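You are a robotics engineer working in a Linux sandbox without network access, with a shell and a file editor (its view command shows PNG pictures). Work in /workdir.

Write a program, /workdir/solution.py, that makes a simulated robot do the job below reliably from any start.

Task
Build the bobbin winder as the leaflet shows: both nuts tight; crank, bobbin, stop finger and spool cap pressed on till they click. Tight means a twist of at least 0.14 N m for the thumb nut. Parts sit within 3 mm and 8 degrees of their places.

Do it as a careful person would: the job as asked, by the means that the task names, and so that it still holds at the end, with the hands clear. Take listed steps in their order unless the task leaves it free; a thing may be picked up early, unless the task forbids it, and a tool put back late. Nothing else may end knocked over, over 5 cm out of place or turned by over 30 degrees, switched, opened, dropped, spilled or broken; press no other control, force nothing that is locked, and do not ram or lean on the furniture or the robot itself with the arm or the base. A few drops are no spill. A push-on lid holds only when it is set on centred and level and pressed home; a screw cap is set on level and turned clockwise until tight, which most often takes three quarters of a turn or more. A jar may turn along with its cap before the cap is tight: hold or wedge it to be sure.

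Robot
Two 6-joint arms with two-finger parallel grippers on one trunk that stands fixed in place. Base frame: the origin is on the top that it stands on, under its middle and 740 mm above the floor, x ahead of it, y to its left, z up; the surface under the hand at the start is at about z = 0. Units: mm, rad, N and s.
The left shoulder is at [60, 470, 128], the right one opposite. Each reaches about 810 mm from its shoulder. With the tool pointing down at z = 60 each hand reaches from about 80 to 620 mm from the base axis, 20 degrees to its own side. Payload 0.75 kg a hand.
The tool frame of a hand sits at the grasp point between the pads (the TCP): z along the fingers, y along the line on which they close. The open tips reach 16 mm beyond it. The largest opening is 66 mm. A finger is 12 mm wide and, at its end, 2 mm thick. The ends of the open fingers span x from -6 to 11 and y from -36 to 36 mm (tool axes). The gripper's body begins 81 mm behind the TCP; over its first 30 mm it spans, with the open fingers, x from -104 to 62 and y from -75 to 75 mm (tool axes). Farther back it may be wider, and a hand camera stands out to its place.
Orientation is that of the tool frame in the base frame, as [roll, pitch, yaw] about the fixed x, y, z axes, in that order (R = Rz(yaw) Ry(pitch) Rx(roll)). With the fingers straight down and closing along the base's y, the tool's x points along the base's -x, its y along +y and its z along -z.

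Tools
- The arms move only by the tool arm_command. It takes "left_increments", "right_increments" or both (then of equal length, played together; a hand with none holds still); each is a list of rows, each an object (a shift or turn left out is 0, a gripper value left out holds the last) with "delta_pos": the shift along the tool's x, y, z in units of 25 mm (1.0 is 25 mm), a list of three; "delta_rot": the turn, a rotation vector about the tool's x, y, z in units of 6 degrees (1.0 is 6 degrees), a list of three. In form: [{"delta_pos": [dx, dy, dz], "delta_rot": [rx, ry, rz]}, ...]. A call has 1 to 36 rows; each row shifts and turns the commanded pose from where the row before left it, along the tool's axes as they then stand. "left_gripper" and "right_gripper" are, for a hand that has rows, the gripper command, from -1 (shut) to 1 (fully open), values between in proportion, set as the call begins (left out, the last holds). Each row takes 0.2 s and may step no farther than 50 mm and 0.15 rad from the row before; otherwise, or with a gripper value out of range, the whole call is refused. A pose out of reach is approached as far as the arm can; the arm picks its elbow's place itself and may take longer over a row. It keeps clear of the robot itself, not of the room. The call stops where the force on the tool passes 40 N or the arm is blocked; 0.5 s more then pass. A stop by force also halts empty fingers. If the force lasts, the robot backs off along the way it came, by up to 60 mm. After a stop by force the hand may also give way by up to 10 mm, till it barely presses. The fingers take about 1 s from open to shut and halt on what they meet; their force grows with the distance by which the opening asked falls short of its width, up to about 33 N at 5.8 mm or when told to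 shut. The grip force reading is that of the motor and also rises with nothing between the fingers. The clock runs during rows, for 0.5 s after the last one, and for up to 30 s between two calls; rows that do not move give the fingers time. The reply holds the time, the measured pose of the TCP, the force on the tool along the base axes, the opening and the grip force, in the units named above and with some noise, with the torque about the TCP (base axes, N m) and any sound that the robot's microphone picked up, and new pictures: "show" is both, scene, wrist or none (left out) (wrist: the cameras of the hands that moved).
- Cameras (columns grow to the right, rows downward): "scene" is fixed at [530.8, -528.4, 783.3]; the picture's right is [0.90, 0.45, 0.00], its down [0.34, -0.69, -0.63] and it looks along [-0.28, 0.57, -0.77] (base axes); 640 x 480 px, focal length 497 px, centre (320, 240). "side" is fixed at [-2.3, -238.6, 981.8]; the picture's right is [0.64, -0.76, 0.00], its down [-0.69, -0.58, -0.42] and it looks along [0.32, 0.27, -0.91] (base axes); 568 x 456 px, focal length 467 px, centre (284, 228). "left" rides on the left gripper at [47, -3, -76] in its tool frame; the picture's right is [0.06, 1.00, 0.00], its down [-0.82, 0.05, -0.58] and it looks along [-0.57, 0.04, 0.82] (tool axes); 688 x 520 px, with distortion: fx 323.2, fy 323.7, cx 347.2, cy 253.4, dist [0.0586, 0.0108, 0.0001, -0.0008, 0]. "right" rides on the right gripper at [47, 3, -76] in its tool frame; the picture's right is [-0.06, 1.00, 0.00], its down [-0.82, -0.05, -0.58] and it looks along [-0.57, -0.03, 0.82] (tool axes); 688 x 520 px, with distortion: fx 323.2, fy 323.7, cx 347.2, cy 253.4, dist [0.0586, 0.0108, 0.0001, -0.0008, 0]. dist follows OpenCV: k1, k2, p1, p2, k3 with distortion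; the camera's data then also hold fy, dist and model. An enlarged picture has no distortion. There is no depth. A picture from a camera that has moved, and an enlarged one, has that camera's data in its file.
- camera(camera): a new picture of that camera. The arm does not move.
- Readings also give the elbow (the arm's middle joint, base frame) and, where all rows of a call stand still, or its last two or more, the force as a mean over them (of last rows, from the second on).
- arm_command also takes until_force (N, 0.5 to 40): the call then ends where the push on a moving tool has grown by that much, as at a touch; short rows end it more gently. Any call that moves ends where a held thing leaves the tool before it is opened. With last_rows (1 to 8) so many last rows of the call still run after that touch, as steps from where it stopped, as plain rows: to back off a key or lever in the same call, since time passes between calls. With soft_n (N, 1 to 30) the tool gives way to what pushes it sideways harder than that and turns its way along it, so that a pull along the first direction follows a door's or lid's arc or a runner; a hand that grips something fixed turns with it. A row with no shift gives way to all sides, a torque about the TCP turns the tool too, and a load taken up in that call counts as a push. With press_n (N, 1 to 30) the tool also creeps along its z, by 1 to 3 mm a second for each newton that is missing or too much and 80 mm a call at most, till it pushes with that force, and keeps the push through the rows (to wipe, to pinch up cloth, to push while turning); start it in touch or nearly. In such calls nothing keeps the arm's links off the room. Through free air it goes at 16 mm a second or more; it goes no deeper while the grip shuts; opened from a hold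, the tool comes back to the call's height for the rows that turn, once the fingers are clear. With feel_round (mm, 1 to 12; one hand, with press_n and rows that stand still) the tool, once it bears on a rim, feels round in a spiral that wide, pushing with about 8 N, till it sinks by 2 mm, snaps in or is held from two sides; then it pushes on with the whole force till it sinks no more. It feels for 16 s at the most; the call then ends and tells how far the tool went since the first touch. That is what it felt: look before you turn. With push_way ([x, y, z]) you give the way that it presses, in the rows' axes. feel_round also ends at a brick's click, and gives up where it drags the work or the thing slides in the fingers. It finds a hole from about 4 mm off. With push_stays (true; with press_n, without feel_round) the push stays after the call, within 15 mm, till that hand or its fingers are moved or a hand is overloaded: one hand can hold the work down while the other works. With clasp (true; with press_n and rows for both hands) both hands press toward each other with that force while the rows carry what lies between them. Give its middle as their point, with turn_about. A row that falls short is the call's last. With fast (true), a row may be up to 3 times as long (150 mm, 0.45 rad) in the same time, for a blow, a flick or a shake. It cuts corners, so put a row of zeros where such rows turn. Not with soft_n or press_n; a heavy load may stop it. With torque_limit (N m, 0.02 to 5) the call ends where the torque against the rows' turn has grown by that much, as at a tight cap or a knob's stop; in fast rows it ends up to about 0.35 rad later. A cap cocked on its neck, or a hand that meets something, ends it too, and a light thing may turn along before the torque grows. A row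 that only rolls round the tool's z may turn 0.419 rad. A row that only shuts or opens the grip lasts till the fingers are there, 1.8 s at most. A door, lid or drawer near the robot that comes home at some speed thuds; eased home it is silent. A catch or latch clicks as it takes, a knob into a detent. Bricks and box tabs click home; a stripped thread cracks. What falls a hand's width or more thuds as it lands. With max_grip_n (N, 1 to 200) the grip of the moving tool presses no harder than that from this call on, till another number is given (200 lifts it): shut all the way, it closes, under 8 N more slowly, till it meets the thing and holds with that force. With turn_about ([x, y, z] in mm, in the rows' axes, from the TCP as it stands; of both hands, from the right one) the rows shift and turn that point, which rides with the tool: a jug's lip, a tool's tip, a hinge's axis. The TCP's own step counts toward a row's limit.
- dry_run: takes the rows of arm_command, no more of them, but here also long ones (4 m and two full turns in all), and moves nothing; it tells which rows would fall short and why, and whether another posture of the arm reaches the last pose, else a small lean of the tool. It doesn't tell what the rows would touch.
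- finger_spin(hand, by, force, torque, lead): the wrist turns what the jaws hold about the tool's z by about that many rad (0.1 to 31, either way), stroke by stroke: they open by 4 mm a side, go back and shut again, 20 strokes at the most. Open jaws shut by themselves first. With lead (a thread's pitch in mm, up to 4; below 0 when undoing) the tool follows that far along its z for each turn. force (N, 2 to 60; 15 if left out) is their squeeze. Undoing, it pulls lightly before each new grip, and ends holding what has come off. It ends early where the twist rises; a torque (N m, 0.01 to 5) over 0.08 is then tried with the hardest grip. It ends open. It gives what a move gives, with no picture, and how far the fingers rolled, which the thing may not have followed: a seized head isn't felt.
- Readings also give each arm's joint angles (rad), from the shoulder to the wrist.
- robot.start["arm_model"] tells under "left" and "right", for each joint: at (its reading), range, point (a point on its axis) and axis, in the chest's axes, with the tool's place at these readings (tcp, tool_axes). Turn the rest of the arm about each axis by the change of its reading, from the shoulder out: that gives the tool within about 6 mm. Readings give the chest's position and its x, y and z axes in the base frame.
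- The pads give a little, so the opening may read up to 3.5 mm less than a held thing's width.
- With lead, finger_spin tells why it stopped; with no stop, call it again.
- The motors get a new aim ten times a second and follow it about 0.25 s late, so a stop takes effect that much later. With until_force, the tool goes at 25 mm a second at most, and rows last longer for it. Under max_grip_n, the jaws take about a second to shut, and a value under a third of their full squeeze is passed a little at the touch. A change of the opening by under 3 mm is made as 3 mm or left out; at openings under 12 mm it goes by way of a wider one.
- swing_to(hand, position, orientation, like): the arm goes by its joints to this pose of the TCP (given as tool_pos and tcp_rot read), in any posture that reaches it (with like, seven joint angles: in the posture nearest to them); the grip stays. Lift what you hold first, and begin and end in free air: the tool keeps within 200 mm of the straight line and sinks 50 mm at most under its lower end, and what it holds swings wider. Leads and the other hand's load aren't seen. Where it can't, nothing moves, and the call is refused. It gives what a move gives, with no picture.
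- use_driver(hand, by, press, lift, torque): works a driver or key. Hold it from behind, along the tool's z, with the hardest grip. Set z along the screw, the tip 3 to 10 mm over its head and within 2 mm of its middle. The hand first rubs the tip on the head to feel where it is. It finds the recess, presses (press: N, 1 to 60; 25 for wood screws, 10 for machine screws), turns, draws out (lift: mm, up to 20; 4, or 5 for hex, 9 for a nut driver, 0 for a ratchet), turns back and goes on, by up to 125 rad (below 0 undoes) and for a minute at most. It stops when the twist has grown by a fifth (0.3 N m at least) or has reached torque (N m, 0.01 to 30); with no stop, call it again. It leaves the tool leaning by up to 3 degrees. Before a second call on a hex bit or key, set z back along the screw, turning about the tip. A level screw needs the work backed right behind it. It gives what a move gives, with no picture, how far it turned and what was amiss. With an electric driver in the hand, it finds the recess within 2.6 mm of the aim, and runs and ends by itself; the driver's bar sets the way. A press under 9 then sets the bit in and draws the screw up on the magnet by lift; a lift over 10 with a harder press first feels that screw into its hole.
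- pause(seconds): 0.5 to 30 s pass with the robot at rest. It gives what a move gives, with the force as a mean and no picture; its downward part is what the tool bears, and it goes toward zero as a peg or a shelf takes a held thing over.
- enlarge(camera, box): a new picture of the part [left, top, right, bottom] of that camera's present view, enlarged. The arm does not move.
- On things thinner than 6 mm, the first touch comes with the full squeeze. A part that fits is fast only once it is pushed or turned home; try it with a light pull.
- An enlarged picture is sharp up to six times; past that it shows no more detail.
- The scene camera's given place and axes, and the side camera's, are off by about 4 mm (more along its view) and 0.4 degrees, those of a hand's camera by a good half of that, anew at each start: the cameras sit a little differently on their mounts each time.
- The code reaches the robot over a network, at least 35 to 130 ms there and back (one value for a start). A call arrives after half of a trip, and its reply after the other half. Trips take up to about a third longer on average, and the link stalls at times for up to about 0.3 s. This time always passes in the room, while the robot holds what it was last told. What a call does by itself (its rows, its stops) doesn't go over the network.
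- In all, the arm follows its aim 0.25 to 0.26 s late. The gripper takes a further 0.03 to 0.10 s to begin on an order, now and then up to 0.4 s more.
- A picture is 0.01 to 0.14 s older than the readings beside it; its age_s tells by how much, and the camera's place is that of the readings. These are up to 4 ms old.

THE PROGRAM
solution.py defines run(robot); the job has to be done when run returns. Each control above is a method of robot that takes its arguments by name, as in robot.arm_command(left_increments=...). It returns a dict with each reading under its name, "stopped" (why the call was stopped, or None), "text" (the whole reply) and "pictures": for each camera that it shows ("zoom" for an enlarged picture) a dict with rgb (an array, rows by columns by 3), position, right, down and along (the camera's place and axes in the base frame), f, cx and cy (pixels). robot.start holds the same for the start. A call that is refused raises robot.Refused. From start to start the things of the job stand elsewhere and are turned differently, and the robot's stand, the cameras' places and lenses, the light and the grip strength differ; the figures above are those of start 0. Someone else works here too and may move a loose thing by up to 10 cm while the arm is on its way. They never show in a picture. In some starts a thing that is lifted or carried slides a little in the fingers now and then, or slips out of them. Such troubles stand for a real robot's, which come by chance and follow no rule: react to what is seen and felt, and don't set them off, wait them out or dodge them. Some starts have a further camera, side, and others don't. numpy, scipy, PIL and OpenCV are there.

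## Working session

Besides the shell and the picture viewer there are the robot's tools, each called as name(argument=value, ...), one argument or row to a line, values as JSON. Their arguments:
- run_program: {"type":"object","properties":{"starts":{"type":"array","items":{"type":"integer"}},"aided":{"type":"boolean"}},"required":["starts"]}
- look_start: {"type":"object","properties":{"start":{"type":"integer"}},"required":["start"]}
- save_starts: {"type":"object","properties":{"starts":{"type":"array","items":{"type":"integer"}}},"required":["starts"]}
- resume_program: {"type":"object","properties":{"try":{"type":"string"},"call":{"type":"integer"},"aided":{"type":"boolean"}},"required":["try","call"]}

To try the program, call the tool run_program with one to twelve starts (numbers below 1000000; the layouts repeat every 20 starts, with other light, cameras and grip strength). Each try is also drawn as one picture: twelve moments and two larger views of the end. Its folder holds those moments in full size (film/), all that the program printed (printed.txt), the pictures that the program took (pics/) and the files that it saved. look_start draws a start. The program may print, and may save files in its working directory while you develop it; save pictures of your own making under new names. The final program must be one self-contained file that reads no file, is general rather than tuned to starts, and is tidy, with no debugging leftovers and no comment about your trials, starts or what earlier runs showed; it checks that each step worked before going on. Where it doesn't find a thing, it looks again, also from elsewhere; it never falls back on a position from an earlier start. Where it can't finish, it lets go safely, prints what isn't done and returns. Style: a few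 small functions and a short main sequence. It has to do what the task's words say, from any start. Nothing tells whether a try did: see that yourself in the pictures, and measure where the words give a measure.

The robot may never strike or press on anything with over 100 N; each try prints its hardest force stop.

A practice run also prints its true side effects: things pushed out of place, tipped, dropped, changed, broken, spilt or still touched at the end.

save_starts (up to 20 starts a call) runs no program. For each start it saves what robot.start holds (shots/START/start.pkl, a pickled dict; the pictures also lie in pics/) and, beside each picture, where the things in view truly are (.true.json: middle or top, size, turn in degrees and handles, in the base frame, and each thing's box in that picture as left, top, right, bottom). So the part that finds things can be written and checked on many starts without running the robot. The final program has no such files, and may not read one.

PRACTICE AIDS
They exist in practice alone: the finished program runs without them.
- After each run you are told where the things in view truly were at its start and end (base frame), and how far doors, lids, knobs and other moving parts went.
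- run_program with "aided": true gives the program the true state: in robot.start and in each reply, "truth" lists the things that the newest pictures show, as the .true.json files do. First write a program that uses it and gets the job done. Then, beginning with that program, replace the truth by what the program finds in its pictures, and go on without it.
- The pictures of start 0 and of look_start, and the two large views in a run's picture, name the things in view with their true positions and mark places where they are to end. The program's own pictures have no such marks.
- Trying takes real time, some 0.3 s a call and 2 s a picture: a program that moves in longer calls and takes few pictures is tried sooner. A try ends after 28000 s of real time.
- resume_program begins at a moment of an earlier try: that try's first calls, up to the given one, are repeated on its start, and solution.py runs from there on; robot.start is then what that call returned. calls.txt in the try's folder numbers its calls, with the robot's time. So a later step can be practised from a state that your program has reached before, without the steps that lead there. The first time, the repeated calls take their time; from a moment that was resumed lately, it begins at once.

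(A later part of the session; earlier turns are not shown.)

```bash
cd /workdir; cat src/60_calib.py src/70_plan.py
```

```text
# ------------------------------------------------------------------ learning the arms' errors

# Of the six joints' readings, and of the place and tilt of the arm's foot.
LIKELY_ERRORS = np.array([0.025, 0.012, 0.015, 0.06, 0.035, 0.04, 5, 3, 0.7, 0.003, 0.003])


def tints(view):
    """The picture's colours as shares of the table's colour."""
    rgb = cv2.GaussianBlur(view.rgb, (0, 0), 0.8)
    some = rgb[::4, ::4][~view.blind[::4, ::4]]
    light = some.sum(1)
    return rgb / np.median(some[light > 0.75 * np.percentile(light, 70)], axis=0)


def spot_base(view):
    """A first pose of the base from its green patch, or None."""
    r, g, b = np.moveaxis(tints(view), -1, 0)
    green = ((g > 1.2 * r + 0.01) & (g > 0.92 * b) & (g < 0.8) & ~view.blind).astype(np.uint8)
    patches = [view.on_level(c[:, 0], 14)[:, :2].astype(np.float32)
               for c in cv2.findContours(green, cv2.RETR_EXTERNAL, cv2.CHAIN_APPROX_NONE)[0]]
    patches = [p for p in patches if 60 < p[:, 0].mean() < 460 and abs(p[:, 1].mean()) < 300]
    patch = max(patches, key=cv2.contourArea, default=None)
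    if patch is None or cv2.contourArea(patch) < 4000:
        return None
    centre, size, angle = cv2.minAreaRect(patch)
    return upright(*centre, 0, (np.radians(angle) + np.pi / 2 * (size[0] < size[1])) % np.pi - np.pi / 2)


def bare_base(view, T):
    return view.edges(BASE, T, 1)


def fit_base(view, guesses, scales, edges=bare_base):
    """The best fit of the base to a view whose camera may be far off."""
    fits = []
    for T in guesses:
        T = fit_edges([view], lambda v, T: v.edges(BASE[:1], T, 2), T, leeway(10, 4), scales, view.eye).T
        fits.append(fit_edges([view], edges, T, leeway(5, 2), (2, 1.5, 1, 0.5, 0.3), view.eye))
    return max(fits, key=lambda fit: fit.share)


def reconcile(arms, sights, base):
    """Sets the arms' errors so that all sights agree on one base, and gives its pose."""
    def placed(p):
        for arm, errors in zip(arms, p[3:].reshape(2, -1) * LIKELY_ERRORS):
            arm.offsets = errors[:6]
            arm.root = nudged(np.eye(4), np.r_[errors[6:], 0], arm.shoulder)
        return upright(p[0], p[1], 0, p[2])

    def misses(p):
        T = placed(p)
        return np.concatenate([p[3:]] + [weight @ gap(arm.chain(read + arm.offsets)[0] @ arm.mount, T @ seen)
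                                         for arm, read, seen, weight in sights])

    start = np.r_[base[:2, 3], yaw_of(base), np.zeros(2 * len(LIKELY_ERRORS))]
    return placed(least_squares(misses, start, x_scale="jac", loss="soft_l1", f_scale=2).x)


def sight_of(arm, view, fit):
    """What a view of the base tells about the arm. The view is then in the base's frame."""
    view.T, spread = inv(fit.T) @ view.T, fit.spread + leeway(0.5, 0.1) ** 2
    SIGHTS.append((arm.side, arm.read, view.T, fit.spread, fit.share, arm.mount))  #dev
    return arm, arm.read, view.T, np.linalg.cholesky(np.linalg.inv(spread)).T


def find_leaflet(views):
    """The pose of the leaflet behind the base, and how well its border matches there."""
    corners = np.array([(133, -210, 266), (0, -210, 0), (0, 210, 0), (133, 210, 266)], float)
    border = np.vstack([segment(a, b, 6) for a, b in zip(corners, corners[1:])])

    def edges(view, T):
        rows = moved(T, border)
        return rows[view.sees(rows[:, :3])]

    guesses = [upright(x, y, 0, yaw) for x in (230, 260, 290) for y in range(-90, 91, 30)
               for yaw in np.linspace(-0.1, 0.1, 11)]
    return best_match(views, edges, guesses, 15, 3)


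UNKNOWN = [(FIXTURES + [block(250, 0, 400, 700, 0, 95)], np.eye(4))]


def park(arm, things=UNKNOWN):
    arm.sync()
    travel(arm, hand_at((300, 380 * arm.sign, 170), 0), things)


def first_sight(arm, edges=bare_base, least=0.68):
    """Looks for the base from high above till its whole shape fits."""
    spots = [(250, 0), (150, 0), (350, 0), (250, 120 * arm.sign)] * 3
    target, yaw = spots.pop(0), 0.0
    for _ in range(10):
        arm.go(arm.viewpoint(np.r_[target, 16], 340, yaw, 0.1, -0.4 * arm.sign))
        view = arm.look()
        guess = spot_base(view)
        if guess is not None:
            fit = fit_base(view, [guess, guess @ upright(0, 0, 0, np.pi)], (6, 4, 3), edges)
            if fit.share > least:
                return view, fit
        if guess is None or norm(guess[:2, 3] - target) < 15:
            target = spots.pop(0)
        else:
            target, yaw = guess[:2, 3], yaw_of(guess)
    raise Failure("the base was not found")


def calibrate(arms):
    """Finds the base and the leaflet, and by looking from several postures the arms' errors."""
    sights, leaflets = [], []
    for arm in arms:
        view, fit = first_sight(arm)
        sights.append(sight_of(arm, view, fit))
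        views, base = [view], reconcile(arms, sights, fit.T)
        for distance, yaw, lean, roll in ((210, 0, -0.1, 0.1), (230, 0.9, -0.45, 0), (290, 1.6, -0.55, 0),
                                          (220, 1.2, 0, 0), (220, -0.5, -0.1, 0.3), (200, 0.2, 0.1, 0)):
            T = arm.viewpoint(apply(base, (0, 0, 16)), distance, -yaw * arm.sign, lean, -roll * arm.sign)
            if arm.posture(T) is not None:
                arm.go(T)
                view = arm.look()
                fit = fit_base(view, [base], (4, 3))
                if fit.share > 0.68:
                    sights.append(sight_of(arm, view, fit))
                    views.append(view)
                    base = reconcile(arms, sights, base)
        leaflets.append(find_leaflet(views))
        park(arm)
    return base, base @ max(leaflets, key=lambda found: found[1])[0]

# ------------------------------------------------------------------ choosing arm, grasp and goal

# The grasp is the hand's pose in the part's frame. The goal is the part's pose: in the base's
# frame if it is the seat, else at a free place on the table.
Plan = namedtuple("Plan", "arm grasp goal seated")
# A hold pinches the part at a point where it is that wide. A cramped one opens the fingers less,
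# goes less deep and may brush the neighbours.
Hold = namedtuple("Hold", "point width yaws cramped", defaults=[False])
SHIFTS = [(PLATE, [(x, 0, 0) for x in (-35, 35, -65, 65)]), (PIN, [(0, 0, z) for z in (-22, 18, -44)]),
          (GUIDE, [(0, 0, -18)])]
ALL_WAYS = np.arange(24) * np.pi / 12
RAISING = -0.75, 0.75  # the leans with which a part can be both taken lying and put upright


def opening(width, cramped=False):
    return width + (6 if cramped else 11)


def holds(part):
    """The ways in which the fingers can pinch a part as it now lies, the best first."""
    yaws = part.yaws or ALL_WAYS
    if askew(part.T) and (part.lying or not part.yaws):
        yaws = np.add(ALONG, np.arctan2(part.T[2, 1], part.T[2, 0]))
    usual = [Hold((0, 0, part.pinch), part.width, yaws)]
    if part.lying and not askew(part.T) and not part.yaws:
        radius, z = max(part.shape[0].profile, key=lambda point: point[0])
        usual = [Hold((0, 0, z + 1.5), 2 * radius, yaws)]
    if part.shape is STOP:
        usual = [*usual, Hold((8.35, 0, part.pinch), 30.7, ACROSS)][part.lying:]
    if part.shape is CRANK and part.lying:
        usual = [Hold((33.1, 0, 19), 14.2, ACROSS)]
    shifts = [(0, 0, 0), *next((shifts for shape, shifts in SHIFTS if shape is part.shape), [])]
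    return usual + [hold._replace(point=np.add(hold.point, shift), cramped=True) for hold in usual for shift in shifts]


def grasps(part, leans):
    """Grasps that lean so far from the part's axis, none deeper than what it lies on allows."""
    found, floor = [], 0 if part.rest else part.lowest(part.T)
    depth = 1.5 if part.hold.cramped else 3 if part.lying else 5
    for grasp in (hand_at(part.hold.point, yaw, lean) for lean in leans for yaw in part.hold.yaws):
        hand = part.T @ grasp
        space = (apply(hand, FINGER[:2])[:, 2].min() - floor - 0.3) / max(-hand[2, 2], 0.3)
        found.append(grasp @ pose((1.0 * (part.shape is NUT), 0, min(depth, space))))
    return found


def cheapest(options):
    """The pair of cost and option with the least cost; the option is None if none is possible."""
    cost, option = min(options, key=lambda pair: pair[0], default=(np.inf, None))
    return cost, option if cost < np.inf else None


class Room:
    """Tells how easily an arm can have its hand at a pose on a part. After setbacks it judges
    with some caprice, so that other ways get their turn."""

    def __init__(self, bench, part):
        self.reliefs = [Relief(bench.things(part), margin) for margin in (0, 4, 10)]
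        self.points = hand_cloud(opening(part.hold.width, part.hold.cramped))
        self.overlap = 8 if part.hold.cramped else 2
        self.caprice, self.dice = min(0.6 * part.setbacks, 2.4), np.random.default_rng(part.setbacks)

    def cost(self, arm, T, rise=45):
        depths = [relief.depth(apply(T, self.points)) - self.overlap for relief in self.reliefs]
        q = arm.posture(T) if depths[0] < 0 else None
        if q is None or arm.posture(lifted(T, rise)) is None:
            return np.inf
        awkward = 0.1 * abs(q[5]) + abs(q[3]) + 3 * max(0.8 - q[2], 0) + 3 * max(-0.4 - q[1], 0)
        return awkward + 3 * (depths[1] > 0) + 0.7 * (depths[2] > 0) + self.caprice * self.dice.random()

    def takes(self, arm, T, grasps):
        """The costs and grasps with which the arm can take a part at T, the easiest first."""
        options = sorted(((self.cost(arm, T @ grasp), grasp) for grasp in grasps), key=lambda pair: pair[0])
        return ((cost, grasp) for cost, grasp in options if cost < np.inf and arm.admits(T @ grasp))

    def take(self, arm, T, grasps):
        return next(self.takes(arm, T, grasps), (np.inf, None))

    def put(self, arm, grasp, goals, rise=45):
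        return cheapest((self.cost(arm, goal @ grasp, rise), goal) for goal in goals)


def direct_plan(bench, part, room):
    """The best way to take a part straight to its seat, and its cost."""
    best = np.inf, None
    yaws = ALONG if part.shape is GUIDE else [0] if part.yaws else ALL_WAYS
    seats = [bench.base @ part.seat @ upright(0, 0, 0, yaw) for yaw in yaws]
    for lean in RAISING if part.lying else [0] if part.shape is NUT else [0, -0.15, 0.15, -0.3, 0.3]:
        for arm in bench.arms if best[0] > 8 * abs(lean) + 0.5 else []:
            for cost, grasp in islice(room.takes(arm, part.T, grasps(part, [lean])), 2 if part.yaws else 1):
                more, goal = room.put(arm, grasp, seats, part.lead + 30)
                if goal is not None:
                    plan = Plan(arm, grasp, inv(bench.base) @ goal, True)
                    best = cheapest([best, (cost + more + 8 * abs(lean), plan)])
    return best


def free_places(bench, part, arm):
    """Clear places on the table in easy reach of an arm; first those that suit the arm nearest
    to the part's seat as well."""
    seat = (bench.base @ part.seat)[:3, 3]
    nearest = min((other.shoulder for other in bench.arms), key=lambda point: norm(point - seat))
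    relief = Relief(bench.things(part), min(norm(part.points[:, :2], axis=1).max(), 45) + 20)

    def handy(place, shoulder):
        return 260 < norm((place - shoulder)[:2]) < 550

    def detour(place):
        return norm(place - part.T[:3, 3]) + norm(place - seat) + 0.7 * norm(place - nearest)

    places = [np.array([x, y, 0.0]) for x in range(60, 440, 20) for y in range(-400, 401, 20)]
    places = [place for place in places if relief.depth(place[None]) <= 0 and handy(place, arm.shoulder)]
    return sorted(places, key=lambda place: (not handy(place, nearest), detour(place)))


def standing_plan(bench, part, arm, grasp, room, limit, attitude=np.eye(4), then=None):
    """A way, cheaper than the limit, to put the part on a free place in this attitude, and if
    asked so that one of these grasps can take it then."""
    for place in free_places(bench, part, arm)[:180:3]:
        goals = [pose(place, yaw * UP) @ part.grounded(attitude) for yaw in ALL_WAYS[::2]]
        goals = [goal for goal in goals if room.reliefs[2].depth(apply(goal, part.points)) < 1]
        if then:
            goals = [goal for goal in goals if room.take(arm, goal, then)[0] < 0.4 * limit]
        cost, goal = room.put(arm, grasp, goals)
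        if cost < limit:
            return Plan(arm, grasp, goal, False)
    return None


def raising(part):
    """The leans with which a part that lies on its side can be taken for standing it up."""
    return np.multiply(RAISING, max((tilt_of(part.T) - 0.82) / RAISING[1], 1))


def next_stage(part, grasp):
    """The attitude in which a grasp leaves the part, and the grasps that it is then ready for.
    A part that cannot be brought quite upright is let go tilted, and rights itself."""
    lean = np.pi - tilt_of(grasp)
    if not part.lying or askew(part.T) and lean < raising(part)[1] + 0.01:
        start, turn = np.eye(4), max(lean - RAISING[1], 0)
    elif askew(part.T):
        return part.T, grasps(part, raising(part))
    else:
        start, turn = part.T, np.pi - tilt_of(list(attitudes(part))[1].attitude)
    ways = [start @ pose(turn=side * turn * grasp[:3, 1]) for side in (1, -1)]
    return min(ways, key=lambda T: (T @ grasp)[2, 2]), None


def staged_plan(bench, part, room):
    """A way to stand the part on a better place, to lay it down ready for raising, or to turn it
    from its head onto its side."""
    if not part.lying:
        groups = [{-lean, lean} for lean in (0, 0.08, 0.15, 0.3, 0.45, 0.6, 0.75)]
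    elif askew(part.T):
        groups = [raising(part)] * part.stands_alone + [(-1.57, 1.57), (-1.25, 1.25, -1.9, 1.9)]
    else:
        groups = [np.add(RAISING, np.pi)]
    for limit, leans, arm in product((2.5, 6), groups, bench.arms):
        cost, grasp = room.take(arm, part.T, grasps(part, leans))
        plan = cost < limit and standing_plan(bench, part, arm, grasp, room, limit, *next_stage(part, grasp))
        if plan:
            return plan
    return None


def choose_plan(bench, part):
    """Straight to the seat where that is easy, else by way of a free place."""
    depth = bench.ground(part).depth(apply(part.T, part.points))
    if not part.rest and abs(depth) < 6:
        part.T = lifted(part.T, depth)
    for rank, hold in enumerate(holds(part)):
        part.hold = hold
        room = Room(bench, part)
        indirect = rank or part.lying and part.stands_alone
        cost, plan = (np.inf, None) if indirect else direct_plan(bench, part, room)
        if plan is None or cost > 4 and not (part.rest or part.lying or part.moves):
            plan = staged_plan(bench, part, room) or plan
        if plan:
            return plan
    raise Trouble(f"the {part.name} is out of reach")
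```

```bash
cd /workdir; cat src/75_find.py
```

```text
# ------------------------------------------------------------------ finding the parts

Suspect = namedtuple("Suspect", "thing shape attitude handicap")
TABLE_TOP = [block(0, 0, 900, 900, -1, 0)]
TABLE = np.stack(np.meshgrid(np.arange(-70, 580, CELL), np.arange(-600, 600, CELL), 0.0), -1)[:, :, 0]
# Fingertips, yaw and lean of the left hand for views that cover its half of the table.
SURVEY = [((300, 510, 220), 0), ((260, 210, 260), 0.8), ((100, 110, 260), 0), ((260, 110, 260), 1.57),
          ((260, 160, 260), 0)]
# The roll and pitch with which fallen parts come to rest, and a handicap for each: a leaning fit
# is freer than the others, while undersides and shiny flanks show their edges less.
SIDE, HEAD, LEANING = (0, 1.57, 0), (3.14, 0, 0), (0, 0.42, 0.08)
FALLEN = [(CRANK, [(1.54, 0.08, 0), (-1.54, 0.08, 0)]), (STOP, [(1.57, 0.17, 0), (-1.57, 0.17, 0)]),
          (PLATE, [(0.42, 0, 0.08), (-0.42, 0, 0.08)]), (SPINDLE, [SIDE, (0, 1.77, 0)]),
          (NUT, [SIDE, (3.14, 0, -0.15), LEANING]), (BOBBIN, [(0, 1.57, -0.1), LEANING]),
          (HUB, [(0, 1.9, 0), HEAD, LEANING]), (CAP, [(0, 2.15, 0), HEAD, LEANING]),
          (WHEEL, [(0, 2.13, 0), LEANING]), (TYRE, [SIDE, LEANING]),
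          *((shape, [SIDE]) for shape in (GUIDE, PIN, SPOOL))]


def attitudes(part):
    """The part in each way that it may rest. Untouched parts but for the crank stand upright."""
    ways = [(0, 0, 0)]
    if part.touched or part.shape is CRANK:
        ways += next((ways for shape, ways in FALLEN if shape is part.shape), [LEANING])
    for *turn, handicap in ways:
        T = pose(turn=Rotation.from_euler("xy", turn).as_matrix())
        yield Suspect(part, part.shape, part.grounded(T), handicap)


def suspects(bench):
    """All that is still to be found."""
    found = [Suspect(rest, rest.laden(), np.eye(4), 0) for rest in bench.rests if rest.T is None]
    lost = {id(part.shape): part for part in bench.parts[::-1]
            if part.T is None and not part.rest and not part.fitted}
    return found + [suspect for part in lost.values() for suspect in attitudes(part)]


def boards(bench):
    """What the missing things may lie on, as pairs of shape and pose."""
    fallen = any(suspect.thing.touched for suspect in suspects(bench))
    raised = [(shape, T) for shape, T in bench.things() if fallen and shape in (BASE, PLATE, PIN_REST)]
    return [(TABLE_TOP, np.eye(4))] + raised


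def hidden_floor(view, things, level):
    """The cells of a level floor that these things hide from the camera, with a margin."""
    mask = np.zeros(TABLE.shape[:2], np.uint8)
    for shape, T in things:
        for solid in shape:
            sight = apply(T, cloud([solid], 12)) - view.eye
            flat = view.eye[:2] + sight[:, :2] * (view.eye[2] - level) / np.maximum(-sight[:, 2:], 40)
            cells = ((flat - TABLE[0, 0, :2]) / CELL).round().astype(np.int32)
            cv2.fillConvexPoly(mask, cv2.convexHull(cells), 1)
    return cv2.dilate(mask, np.ones((7, 7))) > 0


def patches(bench, view, board, at):
    """The outlines of what the picture shows on a board besides the known things."""
    radius, level = np.add(board[0].profile[-1], (0, at[2, 3]))
    floor = TABLE + level * UP
    things = [(shape[1:] if shape is board else shape, T) for shape, T in bench.things()]
    shade = cv2.GaussianBlur(np.log(view.rgb + 25), (0, 0), 1.2)
    slope = np.hypot(cv2.Sobel(shade, -1, 1, 0), cv2.Sobel(shade, -1, 0, 1)).max(2) / 8
    near = norm(floor - view.eye, axis=2) < min(1.6 * view.eye[2], 500)
    near &= (np.abs(apply(inv(at), floor))[..., :2] - radius + 4.5 < (board[0].hx, board[0].hy)).all(2)
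    busy = (view.sample(slope, view.pixels(floor)) > 0.03) & view.sees(floor) & near
    busy = (busy & ~hidden_floor(view, things, level)).astype(np.uint8)
    busy = cv2.morphologyEx(busy, cv2.MORPH_CLOSE, np.ones((3, 3)))
    outlines = cv2.findContours(busy, cv2.RETR_EXTERNAL, cv2.CHAIN_APPROX_NONE)[0]
    outlines = [floor[line[:, 0, 1], line[:, 0, 0]].astype(np.float32) for line in outlines]
    outlines = [line for line in outlines if min(cv2.minAreaRect(line[:, :2].copy())[1]) > 9]
    return sorted(outlines, key=len, reverse=True)


def paints(view):
    """The paint that each pixel shows."""
    r, g, b = np.moveaxis(np.log(tints(view) + 0.03), -1, 0)
    return np.select([r - g > 0.4, b - r > 0.4, g - b > 0.2, g < -1.1, g > 0.1],
                     [RED, BLUE, YELLOW, DARK, PLAIN | YELLOW], PLAIN)


def silhouette(view, shape, T):
    mask = np.zeros(view.blind.shape, np.uint8)
    for solid in shape:
        for span in zip(solid.profile, solid.profile[1:]):
            pixels = view.pixels(apply(T, cloud([solid._replace(profile=span)], 4)))
            cv2.fillConvexPoly(mask, cv2.convexHull(pixels.round().astype(np.int32)), 1)
    return mask


def blemish(view, painted, suspect, T):
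    """How much speaks against a suspect at T: strange paint on it, its paint round it on the
    table, or that the picture does not show it whole. On the base it mirrors strange paint."""
    inside, points = silhouette(view, suspect.shape, T), apply(T, cloud(suspect.shape))
    rim = cv2.dilate(inside, np.ones((7, 7))) > cv2.dilate(inside, np.ones((3, 3)))
    own, raised = suspect.thing.paints, points[:, 2].min() > 6
    strange = ((painted & own == 0) & (inside > 0)).sum() / max(inside.sum(), 1)
    spilt = ((painted & own > 0) & (painted & PLAIN == 0) & rim).sum() / max(rim.sum(), 1)
    hidden = 1 - view.sees(points).mean()
    allowed = 0.4 if raised else 0.02 if own & PLAIN else 0.2
    return 2 * max(strange - allowed, 0) + max(spilt - 0.1, 0) * (not raised) + 2 * max(hidden - 0.05, 0)


def lodged(view, ground, part, T):
    """T, brought along the line of sight till the part is clear of the ground."""
    sight = view.eye - middle_of(part.shape, T)
    poses = (pose(rise * sight / sight[2]) @ T for rise in range(0, 25, 2))
    return next((T for T in poses if ground.depth(apply(T, part.points)) < 1), T)


def match(view, patch, suspect, ground):
    """The suspect's likeliest pose in a patch, and how well its edges match there."""
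    attitude = lifted(suspect.attitude, patch[0, 2])
    points = apply(attitude, cloud(suspect.shape))
    middle, radius = cv2.minEnclosingCircle(points[:, :2].astype(np.float32))
    centre, extent = cv2.minEnclosingCircle(patch[:, :2].copy())
    if not (0.3 if suspect.thing.touched else 0.55) * radius < extent < radius + 70:
        return attitude, 0
    centre = view.on_level(view.pixels(np.r_[centre, patch[0, 2]]), points[:, 2].mean())[0]
    reach = abs(extent - radius) + 8
    turns = any(solid.hx for solid in suspect.shape) or askew(attitude)
    step = max(reach / (12 if turns else 25), radius / 30, 1)
    yaws = np.linspace(0, 2 * np.pi, int(2.5 * radius / step) if turns else 1, False)
    start = pose((-middle[0], -middle[1], 0)) @ attitude

    def edges(view, T):
        return view.edges(suspect.shape, T, max(radius / 25, 0.7))

    T = best_match([view], edges, [upright(*centre[:2], 0, yaw) @ start for yaw in yaws], reach, step)[0]
    leaning = 0.2 < tilt_of(T) < 0.8
    if suspect.thing.touched and not leaning:
        T = lodged(view, ground, suspect.thing, T)
    pivot, found = apply(T @ inv(start), (0, 0, patch[0, 2])), []
    propped = leaning or suspect.shape is PLATE
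    free = leeway(3, 6) if propped else leeway((3, 3, 1.5), (0.5, 0.5, 5 * turns))
    for turn in [0, np.pi] if radius > 60 else [0]:
        guess = best_match([view], edges, [nudged(T, np.r_[0, 0, 0, 0, 0, turn], pivot)], step, step / 2)[0]
        fit = fit_edges([view], edges, guess, free, (step, step / 2, 0.5, 0.3), pivot)
        found.append(best_match([view], edges, [fit.T], 0, 0.5))
    return max(found, key=lambda pair: pair[1])


def identify(bench, wide, painted, view, patch, least):
    """Tells which missing thing a patch shows, if any, and notes its place."""
    taken, ground, best = Relief(bench.things(), 0), bench.ground(), (least, None, None)
    for suspect in suspects(bench):
        T, score = match(view, patch, suspect, ground)
        middle = middle_of(suspect.shape, T)
        score -= suspect.handicap + 0.1 * missed(suspect.thing, middle)
        if score > best[0] and taken.depth(middle[None]) < 0:
            log('    suspect', suspect.thing.name, '%.2f %.2f' % (score, blemish(wide, painted, suspect, T)), middle, tilt_of(T)) if VERBOSE else 0  #dev
            score -= blemish(wide, painted, suspect, T)
            best = max(best, (score, suspect.thing, T), key=lambda found: found[0])
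    if best[1]:
        best[1].place(best[2])
        log('  found', best[1].name, '%.2f' % best[0], best[2][:3, 3], 'tilt %.0f' % (tilt_of(best[2]) * 57.3))  #dev


def search(bench, arm, least):
    """Looks for the missing things among what the hand's camera shows."""
    wide, tried = arm.look(), []
    rec('survey', arm.side, wide, bench.base)  #dev
    painted = paints(wide)
    while suspects(bench) and len(tried) < 20:
        fresh = [patch for board in boards(bench) for patch in patches(bench, wide, *board)
                 if all(norm(patch.mean(0) - place) > 6 for place in tried)]
        if not fresh:
            return
        tried.append(fresh[0].mean(0))
        view = arm.zoom(wide, around(fresh[0], 12))
        rec('patch', arm.side, view, None, patch=fresh[0])  #dev
        identify(bench, wide, painted, view, fresh[0], least)


def make_way(bench, arm):
    """Gets the other arm out of this one's way, and this one's fingers clear of things."""
    for other in bench.arms:
        if other is not arm and not other.parked:
            park(other, bench.things())
    points = apply(arm.hand, np.vstack([hand_cloud(width) for width in (0, 22, 44, 66)]))
    depth = Relief(bench.things(), 4).depth(points)
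    if depth > -4:
        arm.rise(depth + 8, 10)
    arm.sync()


def look_from(bench, arm, poses, least):
    """Searches from one pose after the other for as long as something is missing. A thing is
    taken as found where it matches at least so well."""
    things = bench.things() + UNKNOWN
    relief, points = Relief(things, 12), hand_cloud(66)
    for T in poses:
        if suspects(bench) and arm.posture(T) is not None and relief.depth(apply(T, points)) < -10:
            make_way(bench, arm)
            if arm.width < 60:
                arm.grip(66)
            travel(arm, T, things)
            search(bench, arm, least)


def survey(bench):
    """Searches the whole table, if need be again from other sides and less strictly."""
    for turn, least in ((0, 0.5), (0.6, 0.41), (-0.6, 0.35)):
        for arm in bench.arms:
            poses = [hand_at((x, y * arm.sign, z - 80 * abs(turn)), (yaw + turn) * arm.sign, 0.5)
                     for (x, y, z), yaw in SURVEY]
            look_from(bench, arm, poses, least)


def look_round(bench, spot):
    """Searches round a spot on the table from several sides."""
    arm = min(bench.arms, key=lambda arm: norm(arm.shoulder - spot))
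    ways = [[arm.viewpoint(spot, 270, yaw * arm.sign, lean) for lean in (0.4, 0.1, -0.2, -0.5, 0.7)]
            for yaw in (0, -1.57, 1.57, -0.8, 0.8, -2.4)]
    ways = [[T for T in way if arm.posture(T) is not None][:1] for way in ways]
    look_from(bench, arm, sum(ways, [])[:4], 0.43)


def look_afresh(bench, spot):
    """Searches round a spot, not trusting the places of the things there: a fall may shift them."""
    loose = bench.rests + [part for part in bench.parts if not (part.rest or part.fitted)]
    near = {thing: thing.T for thing in loose if thing.T is not None and norm(thing.T[:3, 3] - spot) < 150}
    for thing in near:
        thing.place(None)
    look_round(bench, spot)
    for thing, T in near.items():
        thing.place(T if thing.T is None else thing.T)


def find(bench, part):
    """Makes sure that the part's place is known: searches where it was last, then all over."""
    if part.T is not None and not part.rest and missed(part, middle_of(part.shape, part.T)) > 1:
        part.lose(part.T[:3, 3])
    for look in look_round, look_afresh:
        if part.T is None and part.last is not None:
            look(bench, part.last * (1, 1, 0))
    if part.T is None:
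        survey(bench)
    if part.T is None and part.rest:
        part.rest = None
        find(bench, part)
    if part.T is None:
        raise Failure(f"the {part.name} was not found")
```

```bash
cd /workdir; cat src/80_work.py
```

```text
# ------------------------------------------------------------------ measuring closely


class Bench:
    """The robot, and what is known of the things on the table."""

    def __init__(self, robot):
        self.robot, self.arms = robot, [Arm(robot, side) for side in ("right", "left")]
        self.parts, self.base, self.leaflet = kit(), None, None
        plate, guide, pin, felt = (self.parts[k] for k in (4, 10, 11, 12))
        self.rests = [Rest("bridge rest", PLATE_REST, (plate, 0, 12)),
                      Rest("pin rest", PIN_REST, (pin, 52.3, 8), (guide, 0, 8), (felt, -52.3, 18))]

    def things(self, *without):
        """Everything that stands in the way, as pairs of shape and pose."""
        parts = [(part.shape, self.base @ part.seat if part.fitted else part.T)
                 for part in self.parts if part not in without and (part.fitted or part.T is not None)]
        rests = [(rest.shape, rest.T) for rest in self.rests if rest.T is not None]
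        return [(FIXTURES, np.eye(4)), (LEAFLET, self.leaflet), (BASE, self.base), *rests, *parts]

    def ground(self, *without):
        """The relief of what loose parts may lie on."""
        loose = [part for part in self.parts if not part.fitted and part.shape is not PLATE]
        return Relief(self.things(*loose, *without)[2:], -2)


def spun(part, T):
    """The poses that a part at T may take by rolling between the pads."""
    yaws = np.linspace(-0.6, 0.6, 31) if part.shape in (CRANK, STOP) else [0]
    return [nudged(T, np.r_[0, 0, 0, yaw * T[:3, 2]], apply(T, part.hold.point)) for yaw in yaws]


def sight_part(bench, arm, part):
    """Measures closely where a part lies under the hand. Its rest, if it has one, shows the way."""
    view = arm.zoom(arm.look(), around(apply(part.T, part.points), 12))
    turns = np.linspace(-3, 3, 7) / norm(part.points, axis=1).max() if part.yaws or askew(part.T) else [0]
    guesses, reach = [nudged(part.T, np.r_[0, 0, z, 0, 0, turn]) for z in (-3, 0, 3) for turn in turns], 12
    if part.rest:
        laden, guesses = part.rest.laden(), [T @ inv(part.T) @ part.rest.T for T in guesses]
        part.rest.place(best_match([view], lambda view, T: view.edges(laden, T, 0.5), guesses, reach)[0])
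        guesses, reach = [lifted(part.T, z) for z in (-1.5, 0, 1.5)], 2.4
    others = [thing for thing in bench.things(part)[3:] if norm(thing[1][:2, 3] - part.T[:2, 3]) < 70]

    def edges(view, T):
        return view.edges(part.shape, T, 0.5, others)

    T, score = best_match([view], edges, guesses, reach)
    free = leeway(2, 3 if abs(part.T[2, 2]) < 0.999 else (0.5, 0.5, 3 * bool(part.yaws)))
    fit = fit_edges([view], edges, T, free, (1, 0.5, 0.25, 0.12))
    log('  seen', bench.robot.n, gap(fit.T, part.T) * DEG, 'score %.2f share %.2f' % (score, fit.share)); save(f'{bench.robot.n:04d}_seen', view, [edges(view, fit.T)[::2]]); rec('seen', part.name, view, fit.T)  #dev
    if score + fit.share < 0.88:
        part.lose(part.T[:3, 3])
        raise Trouble(f"the {part.name} is not where it was")
    part.T = fit.T


def sight_held(arm, part, wide):
    """Measures the part's pose in the hand afresh: it may have slid or swung between the pads."""
    T, axes, pinch = arm.hand @ part.held, arm.hand[:3, :3], apply(arm.hand, TIP - (0, 0, 5))
    view = arm.zoom(wide, around(apply(T, part.points), 2 + 5 * bool(part.yaws)))

    def edges(view, T):
        return view.edges(part.shape, T, 0.4)

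    T = best_match([view], edges, spun(part, T), 1.5 * (part.shape in (CRANK, STOP)), 0.5)[0]
    swings = [nudged(T, np.r_[x * axes[:, 0], turn * axes[:, 1]], pinch)
              for x in (-3, 0, 3) for turn in np.linspace(-0.24, 0.24, 9)]
    free = np.kron(np.eye(2), axes) @ leeway((1, 0.5, 0.7), 1.5 if part.yaws else (0.5, 1.5, 0))
    kept, slid = (fit_edges([view], edges, guess, free, (1, 0.5, 0.25, 0.12), pinch)
                  for guess in (T, best_match([view], edges, swings, 7, 0.6, axes.T[1:])[0]))
    fit = slid if slid.share > kept.share + 0.03 else kept
    log('  held', arm.robot.n, gap(inv(arm.hand) @ fit.T, part.held) * DEG, 'tilt %.1f share %.2f %.2f' % (tilt_of(fit.T) * 57.3, kept.share, slid.share), 'pinch', apply(inv(arm.hand) @ fit.T, part.hold.point)); save(f'{arm.robot.n:04d}_held', view, [edges(view, fit.T)[::2]]); rec('held', part.name, view, fit.T, hand=arm.hand, guess=T)  #dev
    part.held = inv(arm.hand) @ fit.T


def base_edges(bench, *hiding):
    """The edges of the base and what is fitted to it, as a function of view and pose."""
    shapes = [(BASE, np.eye(4))] + [(part.shape, part.seat) for part in bench.parts if part.fitted]

    def edges(view, T):
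        placed = [(shape, T @ seat) for shape, seat in shapes]
        solid = [*hiding, (BASE[1:], placed[0][1])] + placed[1:]
        return np.vstack([view.edges(shape, at, 0.7, [s for s in solid if s[1] is not at])
                          for shape, at in placed])
    return edges


def sight_base(bench, arm, wide, spot, *hiding):
    """The base's pose as this hand's camera sees it round a spot in the base's frame."""
    spot, edges = apply(bench.base, spot), base_edges(bench, *hiding)
    box = np.array([(x, y, z) for x in (-32, 32) for y in (-32, 32) for z in (-25, 0)])
    view = arm.zoom(wide, spot + box)
    fit = fit_edges([view, wide], edges, bench.base, leeway(3, 0.5), (2, 1, 0.5, 0.25, 0.15), spot)
    if fit.share < 0.58:
        turns = [nudged(bench.base, np.r_[0, 0, 0, 0, 0, turn], spot) for turn in np.linspace(-0.1, 0.1, 9)]
        guess = best_match([wide], edges, turns, 16, 1)[0]
        fit = max(fit, fit_edges([view, wide], edges, guess, leeway(3, 0.5), (1, 0.5, 0.25, 0.15), spot),
                  key=lambda fit: fit.share)
    log('  base', bench.robot.n, np.r_[apply(fit.T @ inv(bench.base), spot) - spot, gap(fit.T, bench.base)[3:]] * DEG, 'share %.2f' % fit.share); save(f'{bench.robot.n:04d}_base', view, [edges(view, fit.T)[::2]])  #dev
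    if fit.share < 0.45:
        arm.rise(100, 20)
        found = first_sight(arm, edges, 0.56)[1].T
        bench.base = upright(*found[:2, 3], 0, yaw_of(found))
        raise Trouble("the base is not where it was")
    shift = spot - apply(fit.T @ inv(bench.base), spot)
    bench.base = nudged(bench.base, np.r_[-shift[:2], 0, 0, 0, wrap(yaw_of(fit.T) - yaw_of(bench.base))], spot)
    return fit.T, view


def sight_mate(bench, part, base, view, *hiding):
    """How far the tip of a loose shaft or pin that the part goes on stands off its place."""
    below = [other for other in bench.parts if other.fitted and norm((other.seat - part.seat)[:2, 3]) < 1]
    mate = max(below, key=lambda other: other.top, default=None)
    if mate is None:
        return np.eye(4)
    T = base @ mate.seat

    def edges(view, at):
        rows = view.edges(mate.shape, at, 0.2, hiding)
        return rows[rows[:, 2] > T[2, 3] + mate.points[:, 2].max() - 10]

    guess = best_match([view], edges, [T], 4 if mate.shape is PIN else 1, 0.25)[0]
    fit = fit_edges([view], edges, guess, leeway((1, 1, 0.1)), (0.5, 0.25, 0.12))
    log('  mate', mate.name, gap(fit.T, T)[:3], 'share %.2f' % fit.share); save(f'{bench.robot.n:04d}_mate', view, [edges(view, fit.T)[::2]])  #dev
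    return fit.T @ inv(T) if fit.share > 0.5 else np.eye(4)


def swing_of(view, T):
    """Roughly how far the blue arm of the stop finger is swung from where it points at T."""
    yaws = np.arange(-np.pi, np.pi, 0.05)
    points = apply(T, [[(r * np.cos(yaw), r * np.sin(yaw), 10) for r in range(12, 23, 2)] for yaw in yaws])
    _, green, blue = np.moveaxis(view.sample(view.rgb + 10, view.pixels(points)), -1, 0)
    blue = (np.log(blue / green) * view.sees(points)).mean(1)
    return np.angle(1 + (blue > max(blue.max() - 0.1, 0.15)) @ np.exp(1j * yaws))


def sight_seated(bench, arm, part):
    """Looks at a part that was let go on its mate. Gives its seat and its step from there."""
    wide = arm.look()
    base = sight_base(bench, arm, wide, part.seat[:3, 3], (part.shape, bench.base @ part.seat))[0]
    seat = base @ part.seat
    start = seat @ upright(0, 0, 0, swing_of(wide, seat) if part.shape is STOP else 0)
    span = np.vstack([apply(lifted(start, z), part.points) for z in (0, min(part.lead, 25))])
    view = arm.zoom(wide, around(span, 4 + 3 * bool(part.yaws)))
    others = [(BASE[1:], base)] + [(other.shape, base @ other.seat) for other in bench.parts if other.fitted]

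    def edges(view, T):
        return view.edges(part.shape, T, 0.4, others)

    guesses = [lifted(T, z) for T in spun(part, start) for z in np.arange(-1, part.lead + 2, 0.7)]
    guess, score = best_match([view], edges, guesses, 0.8)
    free = leeway((0.5, 0.5, 2), (1, 1, 4 * bool(part.yaws)))
    fit = fit_edges([view], edges, guess, free, (1, 0.5, 0.25, 0.12))
    log('  inspect', bench.robot.n, gap(fit.T, seat) * DEG, 'score %.2f share %.2f' % (score, fit.share)); save(f'{bench.robot.n:04d}_insp', view, [edges(view, fit.T)[::2]]); part.shape is NUT or rec('insp', part.name, view, fit.T, seat=seat)  #dev
    step = gap(fit.T, seat)
    return seat, step if score + fit.share > 1.04 and step[2] > -4.5 and norm(step[:2]) < 5 else None

# ------------------------------------------------------------------ taking and putting


def pick(bench, part, plan):
    """Takes a part up."""
    arm = plan.arm
    make_way(bench, arm)
    arm.grip(opening(part.hold.width, part.hold.cramped))
    tips = apply(part.T @ plan.grasp, TIP)[2]
    rise = max(apply(part.T, part.points)[:, 2].max() - tips + 12, 30)
    travel(arm, lifted(part.T @ plan.grasp, rise), bench.things())
    sight_part(bench, arm, part)
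    T, part.touched = part.T @ plan.grasp, True
    arm.go(lifted(T, rise - 6), lifted(T, 14), pace=8)
    arm.hover(T, TIP, 6, 0.9)
    arm.sink(T[2, 3], firmest=3)
    arm.rest()
    if norm(arm.tips - apply(T, TIP)) > 6:
        raise Trouble(f"the fingers did not get to the {part.name}")
    arm.grip(0, part.force)
    log('  grasp', gap(arm.hand, T) * DEG, 'width', arm.width)  #dev
    if not holding(arm, part):
        raise Trouble(f"the fingers missed the {part.name}")
    held = inv(arm.hand) @ part.T
    part.held, part.rest = pose((0, -apply(held @ plan.grasp, TIP)[1], 0)) @ held, None
    arm.rise(22, 5)


def holding(arm, part):
    return -4 < arm.width - part.hold.width < 1.5


def in_hand(part):
    return part.held is not None and not part.free and holding(part.arm, part)


def set_down(bench, part, plan):
    """Puts the held part on the free place that the plan names."""
    arm, width = plan.arm, part.hold.width
    travel(arm, lifted(plan.goal @ inv(part.held), 25), bench.things(part), apply(part.held, part.points))
    sight_held(arm, part, arm.look())
    T = plan.goal @ inv(part.held)
    arm.hover(T, TIP, 6, 2)
    arm.sink(T[2, 3] - 5, firmest=3.5)
    log('  set down', gap(arm.hand @ part.held, plan.goal) * DEG, arm.force)  #dev
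    placed = pose(gap(arm.hand @ part.held, plan.goal)[:3] * (1, 1, 0)) @ plan.goal
    if tilt_of(placed) < 0.8:
        placed = upright(*placed[:2, 3], 0, yaw_of(placed))
    arm.rest()
    arm.grip(opening(width))
    part.T, part.held, part.moves = placed, None, part.moves + 1


def put_away(bench, part):
    """Stands a part that the hand still holds on the table."""
    part.arm.rise(25, 4)
    part.arm.sync()
    plan = standing_plan(bench, part, part.arm, inv(part.held), Room(bench, part), 6)
    if plan is None:
        raise Failure(f"there is no place to put the {part.name} down")
    set_down(bench, part, plan)


def line_up(bench, part, plan):
    """Carries the part to where the camera sees both it and its seat, then over the seat. Gives
    the hand's pose with the part seated."""
    arm, things, load = plan.arm, bench.things(part), apply(part.held, part.points)
    T = lifted(bench.base @ plan.goal @ inv(part.held), part.lead + 12)
    aside = min(norm(part.points[:, :2], axis=1).max(), 27) + 8
    beside = pose(-aside * unit(T[:3, 0] * (1, 1, 0))) @ T
    points = apply(beside, np.vstack([load, hand_cloud(arm.width)]))
    beside = within_reach(arm, lifted(beside, max(Relief(things, 6).depth(points) + 8, 0)))
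    travel(arm, beside, things, load)
    wide = arm.look()
    sight_held(arm, part, wide)
    hiding = part.shape, arm.hand @ part.held
    base, view = sight_base(bench, arm, wide, (*part.seat[:2, 3], part.entry), hiding)
    seated = sight_mate(bench, part, base, view, hiding) @ base @ plan.goal @ inv(part.held)
    arm.go(lifted(seated, max(beside[2, 3] - seated[2, 3], part.lead + 14)), pace=8)
    return seated


def engage(arm, part, seated, feel):
    """Starts the part on its mate, if asked feeling for it, and tells whether it went on."""
    entry, foot = lifted(seated, part.lead), part.held[:3, 3]
    def st(tag): log('  ', tag, arm.robot.n, np.r_[apply(arm.hand, foot) - apply(entry, foot), gap(arm.hand, entry)[3:]] * DEG, 'F', arm.force, 'w', arm.width)  #dev
    engage.st = st  #dev
    arm.hover(entry, foot, 5, 0.45)
    went = arm.sink(entry[2, 3] - 4.5, 1.8)
    st('engage %s' % went)  #dev
    if feel and not went:
        arm.send([arm.aim], may_stop=True, press_n=5, feel_round=3, push_way=(-arm.hand[2, :3]).tolist())
        went = arm.hand[2, 3] < entry[2, 3] - 2.7
        st('felt %s' % went)  #dev
    return went


def slide_down(arm, part, seated):
    """Takes the started part down its mate, and tells whether it kept on it."""
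    if part.shape is NUT:
        arm.rest()
        arm.roll(WIND - arm.wrist, 0.2, torque_limit=0.05)
    else:
        arm.go(lifted(seated, -1), pace=4, free=False)
        engage.st('down lead %.1f' % part.lead)  #dev
    return norm(gap(arm.hand @ part.held, seated @ part.held)[:2]) < 4


def put_on(bench, part, plan):
    """Gets the held part onto its mate, down as far as it goes, and lets it go."""
    arm = plan.arm
    arm.clicked = False
    for attempt in range(6):
        seated = line_up(bench, part, plan)
        if engage(arm, part, seated, attempt >= 2) and slide_down(arm, part, seated):
            break
        arm.rise(max(seated[2, 3] + part.lead - arm.hand[2, 3], 0) + 14, 4)
        arm.sync()
    else:
        raise Trouble(f"the {part.name} would not go on")
    arm.rest()
    arm.grip(part.width + 6 if part.shape is NUT else opening(part.width))
    part.free = True

# ------------------------------------------------------------------ making fast


def straddle(arm, T, point):
    """Brings the hand down, turned as it is, till one of its points is at the origin of T."""
    goal = pose(T[:3, 3] - apply(arm.hand, point)) @ arm.hand
    arm.go(lifted(goal, max(arm.hand[2, 3] - goal[2, 3], 14)), lifted(goal, 14), pace=8)
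    arm.hover(goal, point, 5, 0.7)
    arm.sink(goal[2, 3], firmest=3)


def grip_nut(arm, part, T, offset, force):
    """Takes hold of the nut at T, with its axis so far off the middle of the pads."""
    level = hand_at((0, 0, 0), yaw_of(arm.hand) + np.pi)
    arm.go(pose(arm.hand[:3, 3], level[:3, :3]))
    straddle(arm, lifted(T, 5.7), TIP - (offset, 0, 0))
    arm.grip(0, force)
    if not holding(arm, part):
        raise Trouble("the fingers missed the nut")
    arm.rest()


def tighten(arm):
    """Turns slowly on till the pads slip, and gives the twist that it reached."""
    twists = []
    for _ in range(6):
        arm.roll(0.07, 0.025)
        twists.append(arm.twist)
    log('   tighten', arm.robot.n, twists, arm.width)  #dev
    arm.roll(-0.015)
    return sorted(twists)[-2]


def back_off(arm, part, width):
    """Lets go of a part on its mate and rises to where the camera sees it."""
    if abs(arm.width - part.width) < 3:
        arm.grip(width)
    arm.rise(part.top + 27 - arm.tips[2])
    if arm.width < part.width:
        arm.grip(width)


def screw_down(bench, arm, part):
    """Runs a nut down by strokes of the wrist and tightens it. Tells whether it is on its stud."""
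    stalls, proofs = 0, 0
    for _ in range(24):
        back_off(arm, part, part.width + 6)
        arm.roll((0 if stalls else -WIND) - arm.wrist)
        arm.sync()
        seat, step = sight_seated(bench, arm, part)
        if step is None or proofs >= 2:
            return step is not None
        height, T = step[2], lifted(seat, max(step[2] - 1, 0))
        if stalls and height < min(2 + 0.8 * stalls, 4.4):
            grip_nut(arm, part, T, 0, 200)
            twist = tighten(arm)
            proofs += sum(twist > level for level in TIGHT)
            stalls *= twist > 0.13
        else:
            grip_nut(arm, part, T, 1.7, 15)
            stopped = arm.roll(WIND - arm.wrist, 0.2, torque_limit=0.05 if height < 2.7 else 0.1)
            stalls = stalls + 1 if stopped and height < 4.4 else 0
            log('   stroke', arm.robot.n, apply(arm.hand, (1.0, 0, 16.2)) - T[:3, 3], 'q6 %.2f' % arm.wrist, arm.force, arm.twist, arm.width, stopped)  #dev
    raise Failure(f"the {part.name} did not get tight")


def turn_back(arm, part, T, angle):
    """Turns a part that sits askew on its mate."""
    straddle(arm, lifted(T, part.pinch - 3), TIP)
    arm.grip(0, 15)
    arm.go(nudged(arm.hand, np.r_[0, 0, 0, -angle * UP], T[:3, 3]), free=False)
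    log('   turned back', arm.robot.n, angle * 57.3, arm.width, arm.twist)  #dev
    arm.rest()


def push_home(arm, part, T):
    """Presses the part at T down with the tips of the half shut fingers."""
    width, top = part.face
    arm.grip(width)
    straddle(arm, lifted(T, top), TIP + (np.clip(-30 * arm.hand[2, 0], -4, 4), 0, 0))
    arm.press(36 if part.clicks else 12)
    arm.rest()


def take_off(bench, arm, part, T):
    """Takes a part that is upside down off its mate and lays it aside."""
    straddle(arm, lifted(T, part.pinch - 3), TIP)
    arm.grip(0)
    part.held, part.free = inv(arm.hand) @ T, False
    put_away(bench, part)
    part.T = part.T @ pose((0, 0, part.points[:, 2].max()), (np.pi, 0, 0))


def square_up(bench, arm, part):
    """Turns a leaning hand upright over the seat if the arm allows it. Tells whether it did."""
    T = hand_at(apply(bench.base @ part.seat, (0, 0, part.pinch)), yaw_of(arm.hand) + np.pi)
    possible = tilt_of(arm.hand) < 3.05 and Room(bench, part).cost(arm, T) < 3 and arm.admits(T)
    if possible:
        arm.go(lifted(T, arm.hand[2, 3] - T[2, 3]))
        log('   squared up', arm.robot.n)  #dev
    return possible


def press_down(bench, arm, part):
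    """Sees a part home on its mate. Tells whether it is; if not, it has to be taken up anew.
    After a fall the stop finger may be upside down, which shows only in that it does not click."""
    pushes = 0
    for _ in range(14):
        back_off(arm, part, opening(part.width))
        arm.sync()
        seat, step = sight_seated(bench, arm, part)
        if step is None:
            return False
        T, loose = lifted(seat, max(step[2], 0)), part.clicks and not arm.clicked
        swing = step[5] * (part.shape in (CRANK, STOP))
        if not loose and abs(swing) < 0.12 and step[2] < 2.2:
            return True
        if loose and abs(swing) > 0.6:
            part.T, part.held = T @ upright(0, 0, 0, swing), None
            return False
        if loose and part.shape is STOP and part.fallen and pushes > 1:
            take_off(bench, arm, part, T)
            return False
        if square_up(bench, arm, part):
            continue
        if abs(swing) > (0.07 if loose else 0.12):
            turn_back(arm, part, T, swing)
        else:
            push_home(arm, part, T)
            pushes += 1
    raise Failure(f"the {part.name} did not go home")

# ------------------------------------------------------------------ the job


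def fetch(bench, part):
    """Takes the part to its mate, or to a place from which it can be taken there."""
    find(bench, part)
    part.misses.append(middle_of(part.shape, part.T))
    plan = choose_plan(bench, part)
    log('PLAN', part.name, plan.arm.side, bench.robot.n, 'seated' if plan.seated else plan.goal[:3, 3], 'yaw %.0f %.0f lean %.0f' % ((yaw_of(part.T @ plan.grasp) * 57.3 + 180) % 360, (yaw_of(plan.goal @ plan.grasp) * 57.3 + 180) % 360, 180 - tilt_of(plan.grasp) * 57.3))  #dev
    part.plan, part.arm, part.free = plan, plan.arm, False
    pick(bench, part, plan)
    part.misses.pop()
    (put_on if plan.seated else set_down)(bench, part, plan)


def follow_up(bench, part):
    """Sees to a part that the hand has let go, missed or lost."""
    arm, tips = part.arm, part.arm.tips
    arm.rest()
    if part.held is not None and norm((bench.base @ part.seat @ inv(part.held) @ pose(TIP))[:2, 3] - tips[:2]) < 40:
        part.fitted = (screw_down if part.shape is NUT else press_down)(bench, arm, part)
    if not part.fitted:
        arm.grip(max(arm.width, opening(part.width)))
        arm.rise(40)
        if part.held is not None:
            part.fallen = True
            part.lose(tips)
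    part.arm = part.held = None


def build_in(bench, part):
    """Brings a part to its place and makes it fast there, starting anew after any trouble."""
    for _ in range(24):
        try:
            if part.arm is None:
                fetch(bench, part)
            elif not in_hand(part):
                follow_up(bench, part)
            elif part.plan.seated and not part.stands_alone and part.setbacks < 4:
                put_on(bench, part, part.plan)
            else:
                put_away(bench, part)
        except Trouble as trouble:
            print(f"{part.name}: {trouble}")
            part.setbacks += 1
            log('TROUBLE', bench.robot.n, trouble, part.arm and (part.arm.tips, part.arm.width))  #dev
        if part.fitted:
            return
    raise Failure(f"the {part.name} could not be fitted")


def withdraw(bench, arm):
    """Lets go of what the hand holds and takes it clear of the work."""
    for part in bench.parts:
        if part.arm is arm and in_hand(part):
            put_away(bench, part)
    if not arm.parked:
        arm.rest()
        arm.grip(min(arm.width + 10, 66))
        arm.rise(40)
        park(arm, UNKNOWN if bench.base is None else bench.things() + UNKNOWN)


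def build(bench):
    if bench.base is not None: return [build_in(bench, part) or checkpoint(bench, str(k)) for k, part in enumerate(bench.parts) if not part.fitted]  #dev
    for arm in bench.arms:
        park(arm)
    bench.base, bench.leaflet = calibrate(bench.arms)
    survey(bench)
    checkpoint(bench, 'found')  #dev
    for part in bench.parts:
        build_in(bench, part)
        checkpoint(bench, str(bench.parts.index(part)))  #dev


def attempt(step, bench, *arguments):
    try:
        step(bench, *arguments)
    except (Trouble, Failure, bench.robot.Refused) as reason:
        print("Stopped:", reason)
        log('FAILED', bench.robot.n, reason)  #dev


def run(robot):
    robot = Counted(robot)  #dev
    bench = Bench(robot)
    bench = resumed(robot) or bench  #dev
    attempt(build, bench)
    for arm in bench.arms:
        attempt(withdraw, bench, arm)
    left = [part.name for part in bench.parts if not part.fitted]
    print("Not fitted: " + ", ".join(left) if left else "The bobbin winder is built.")
    log('END', robot.clock)  #dev
```

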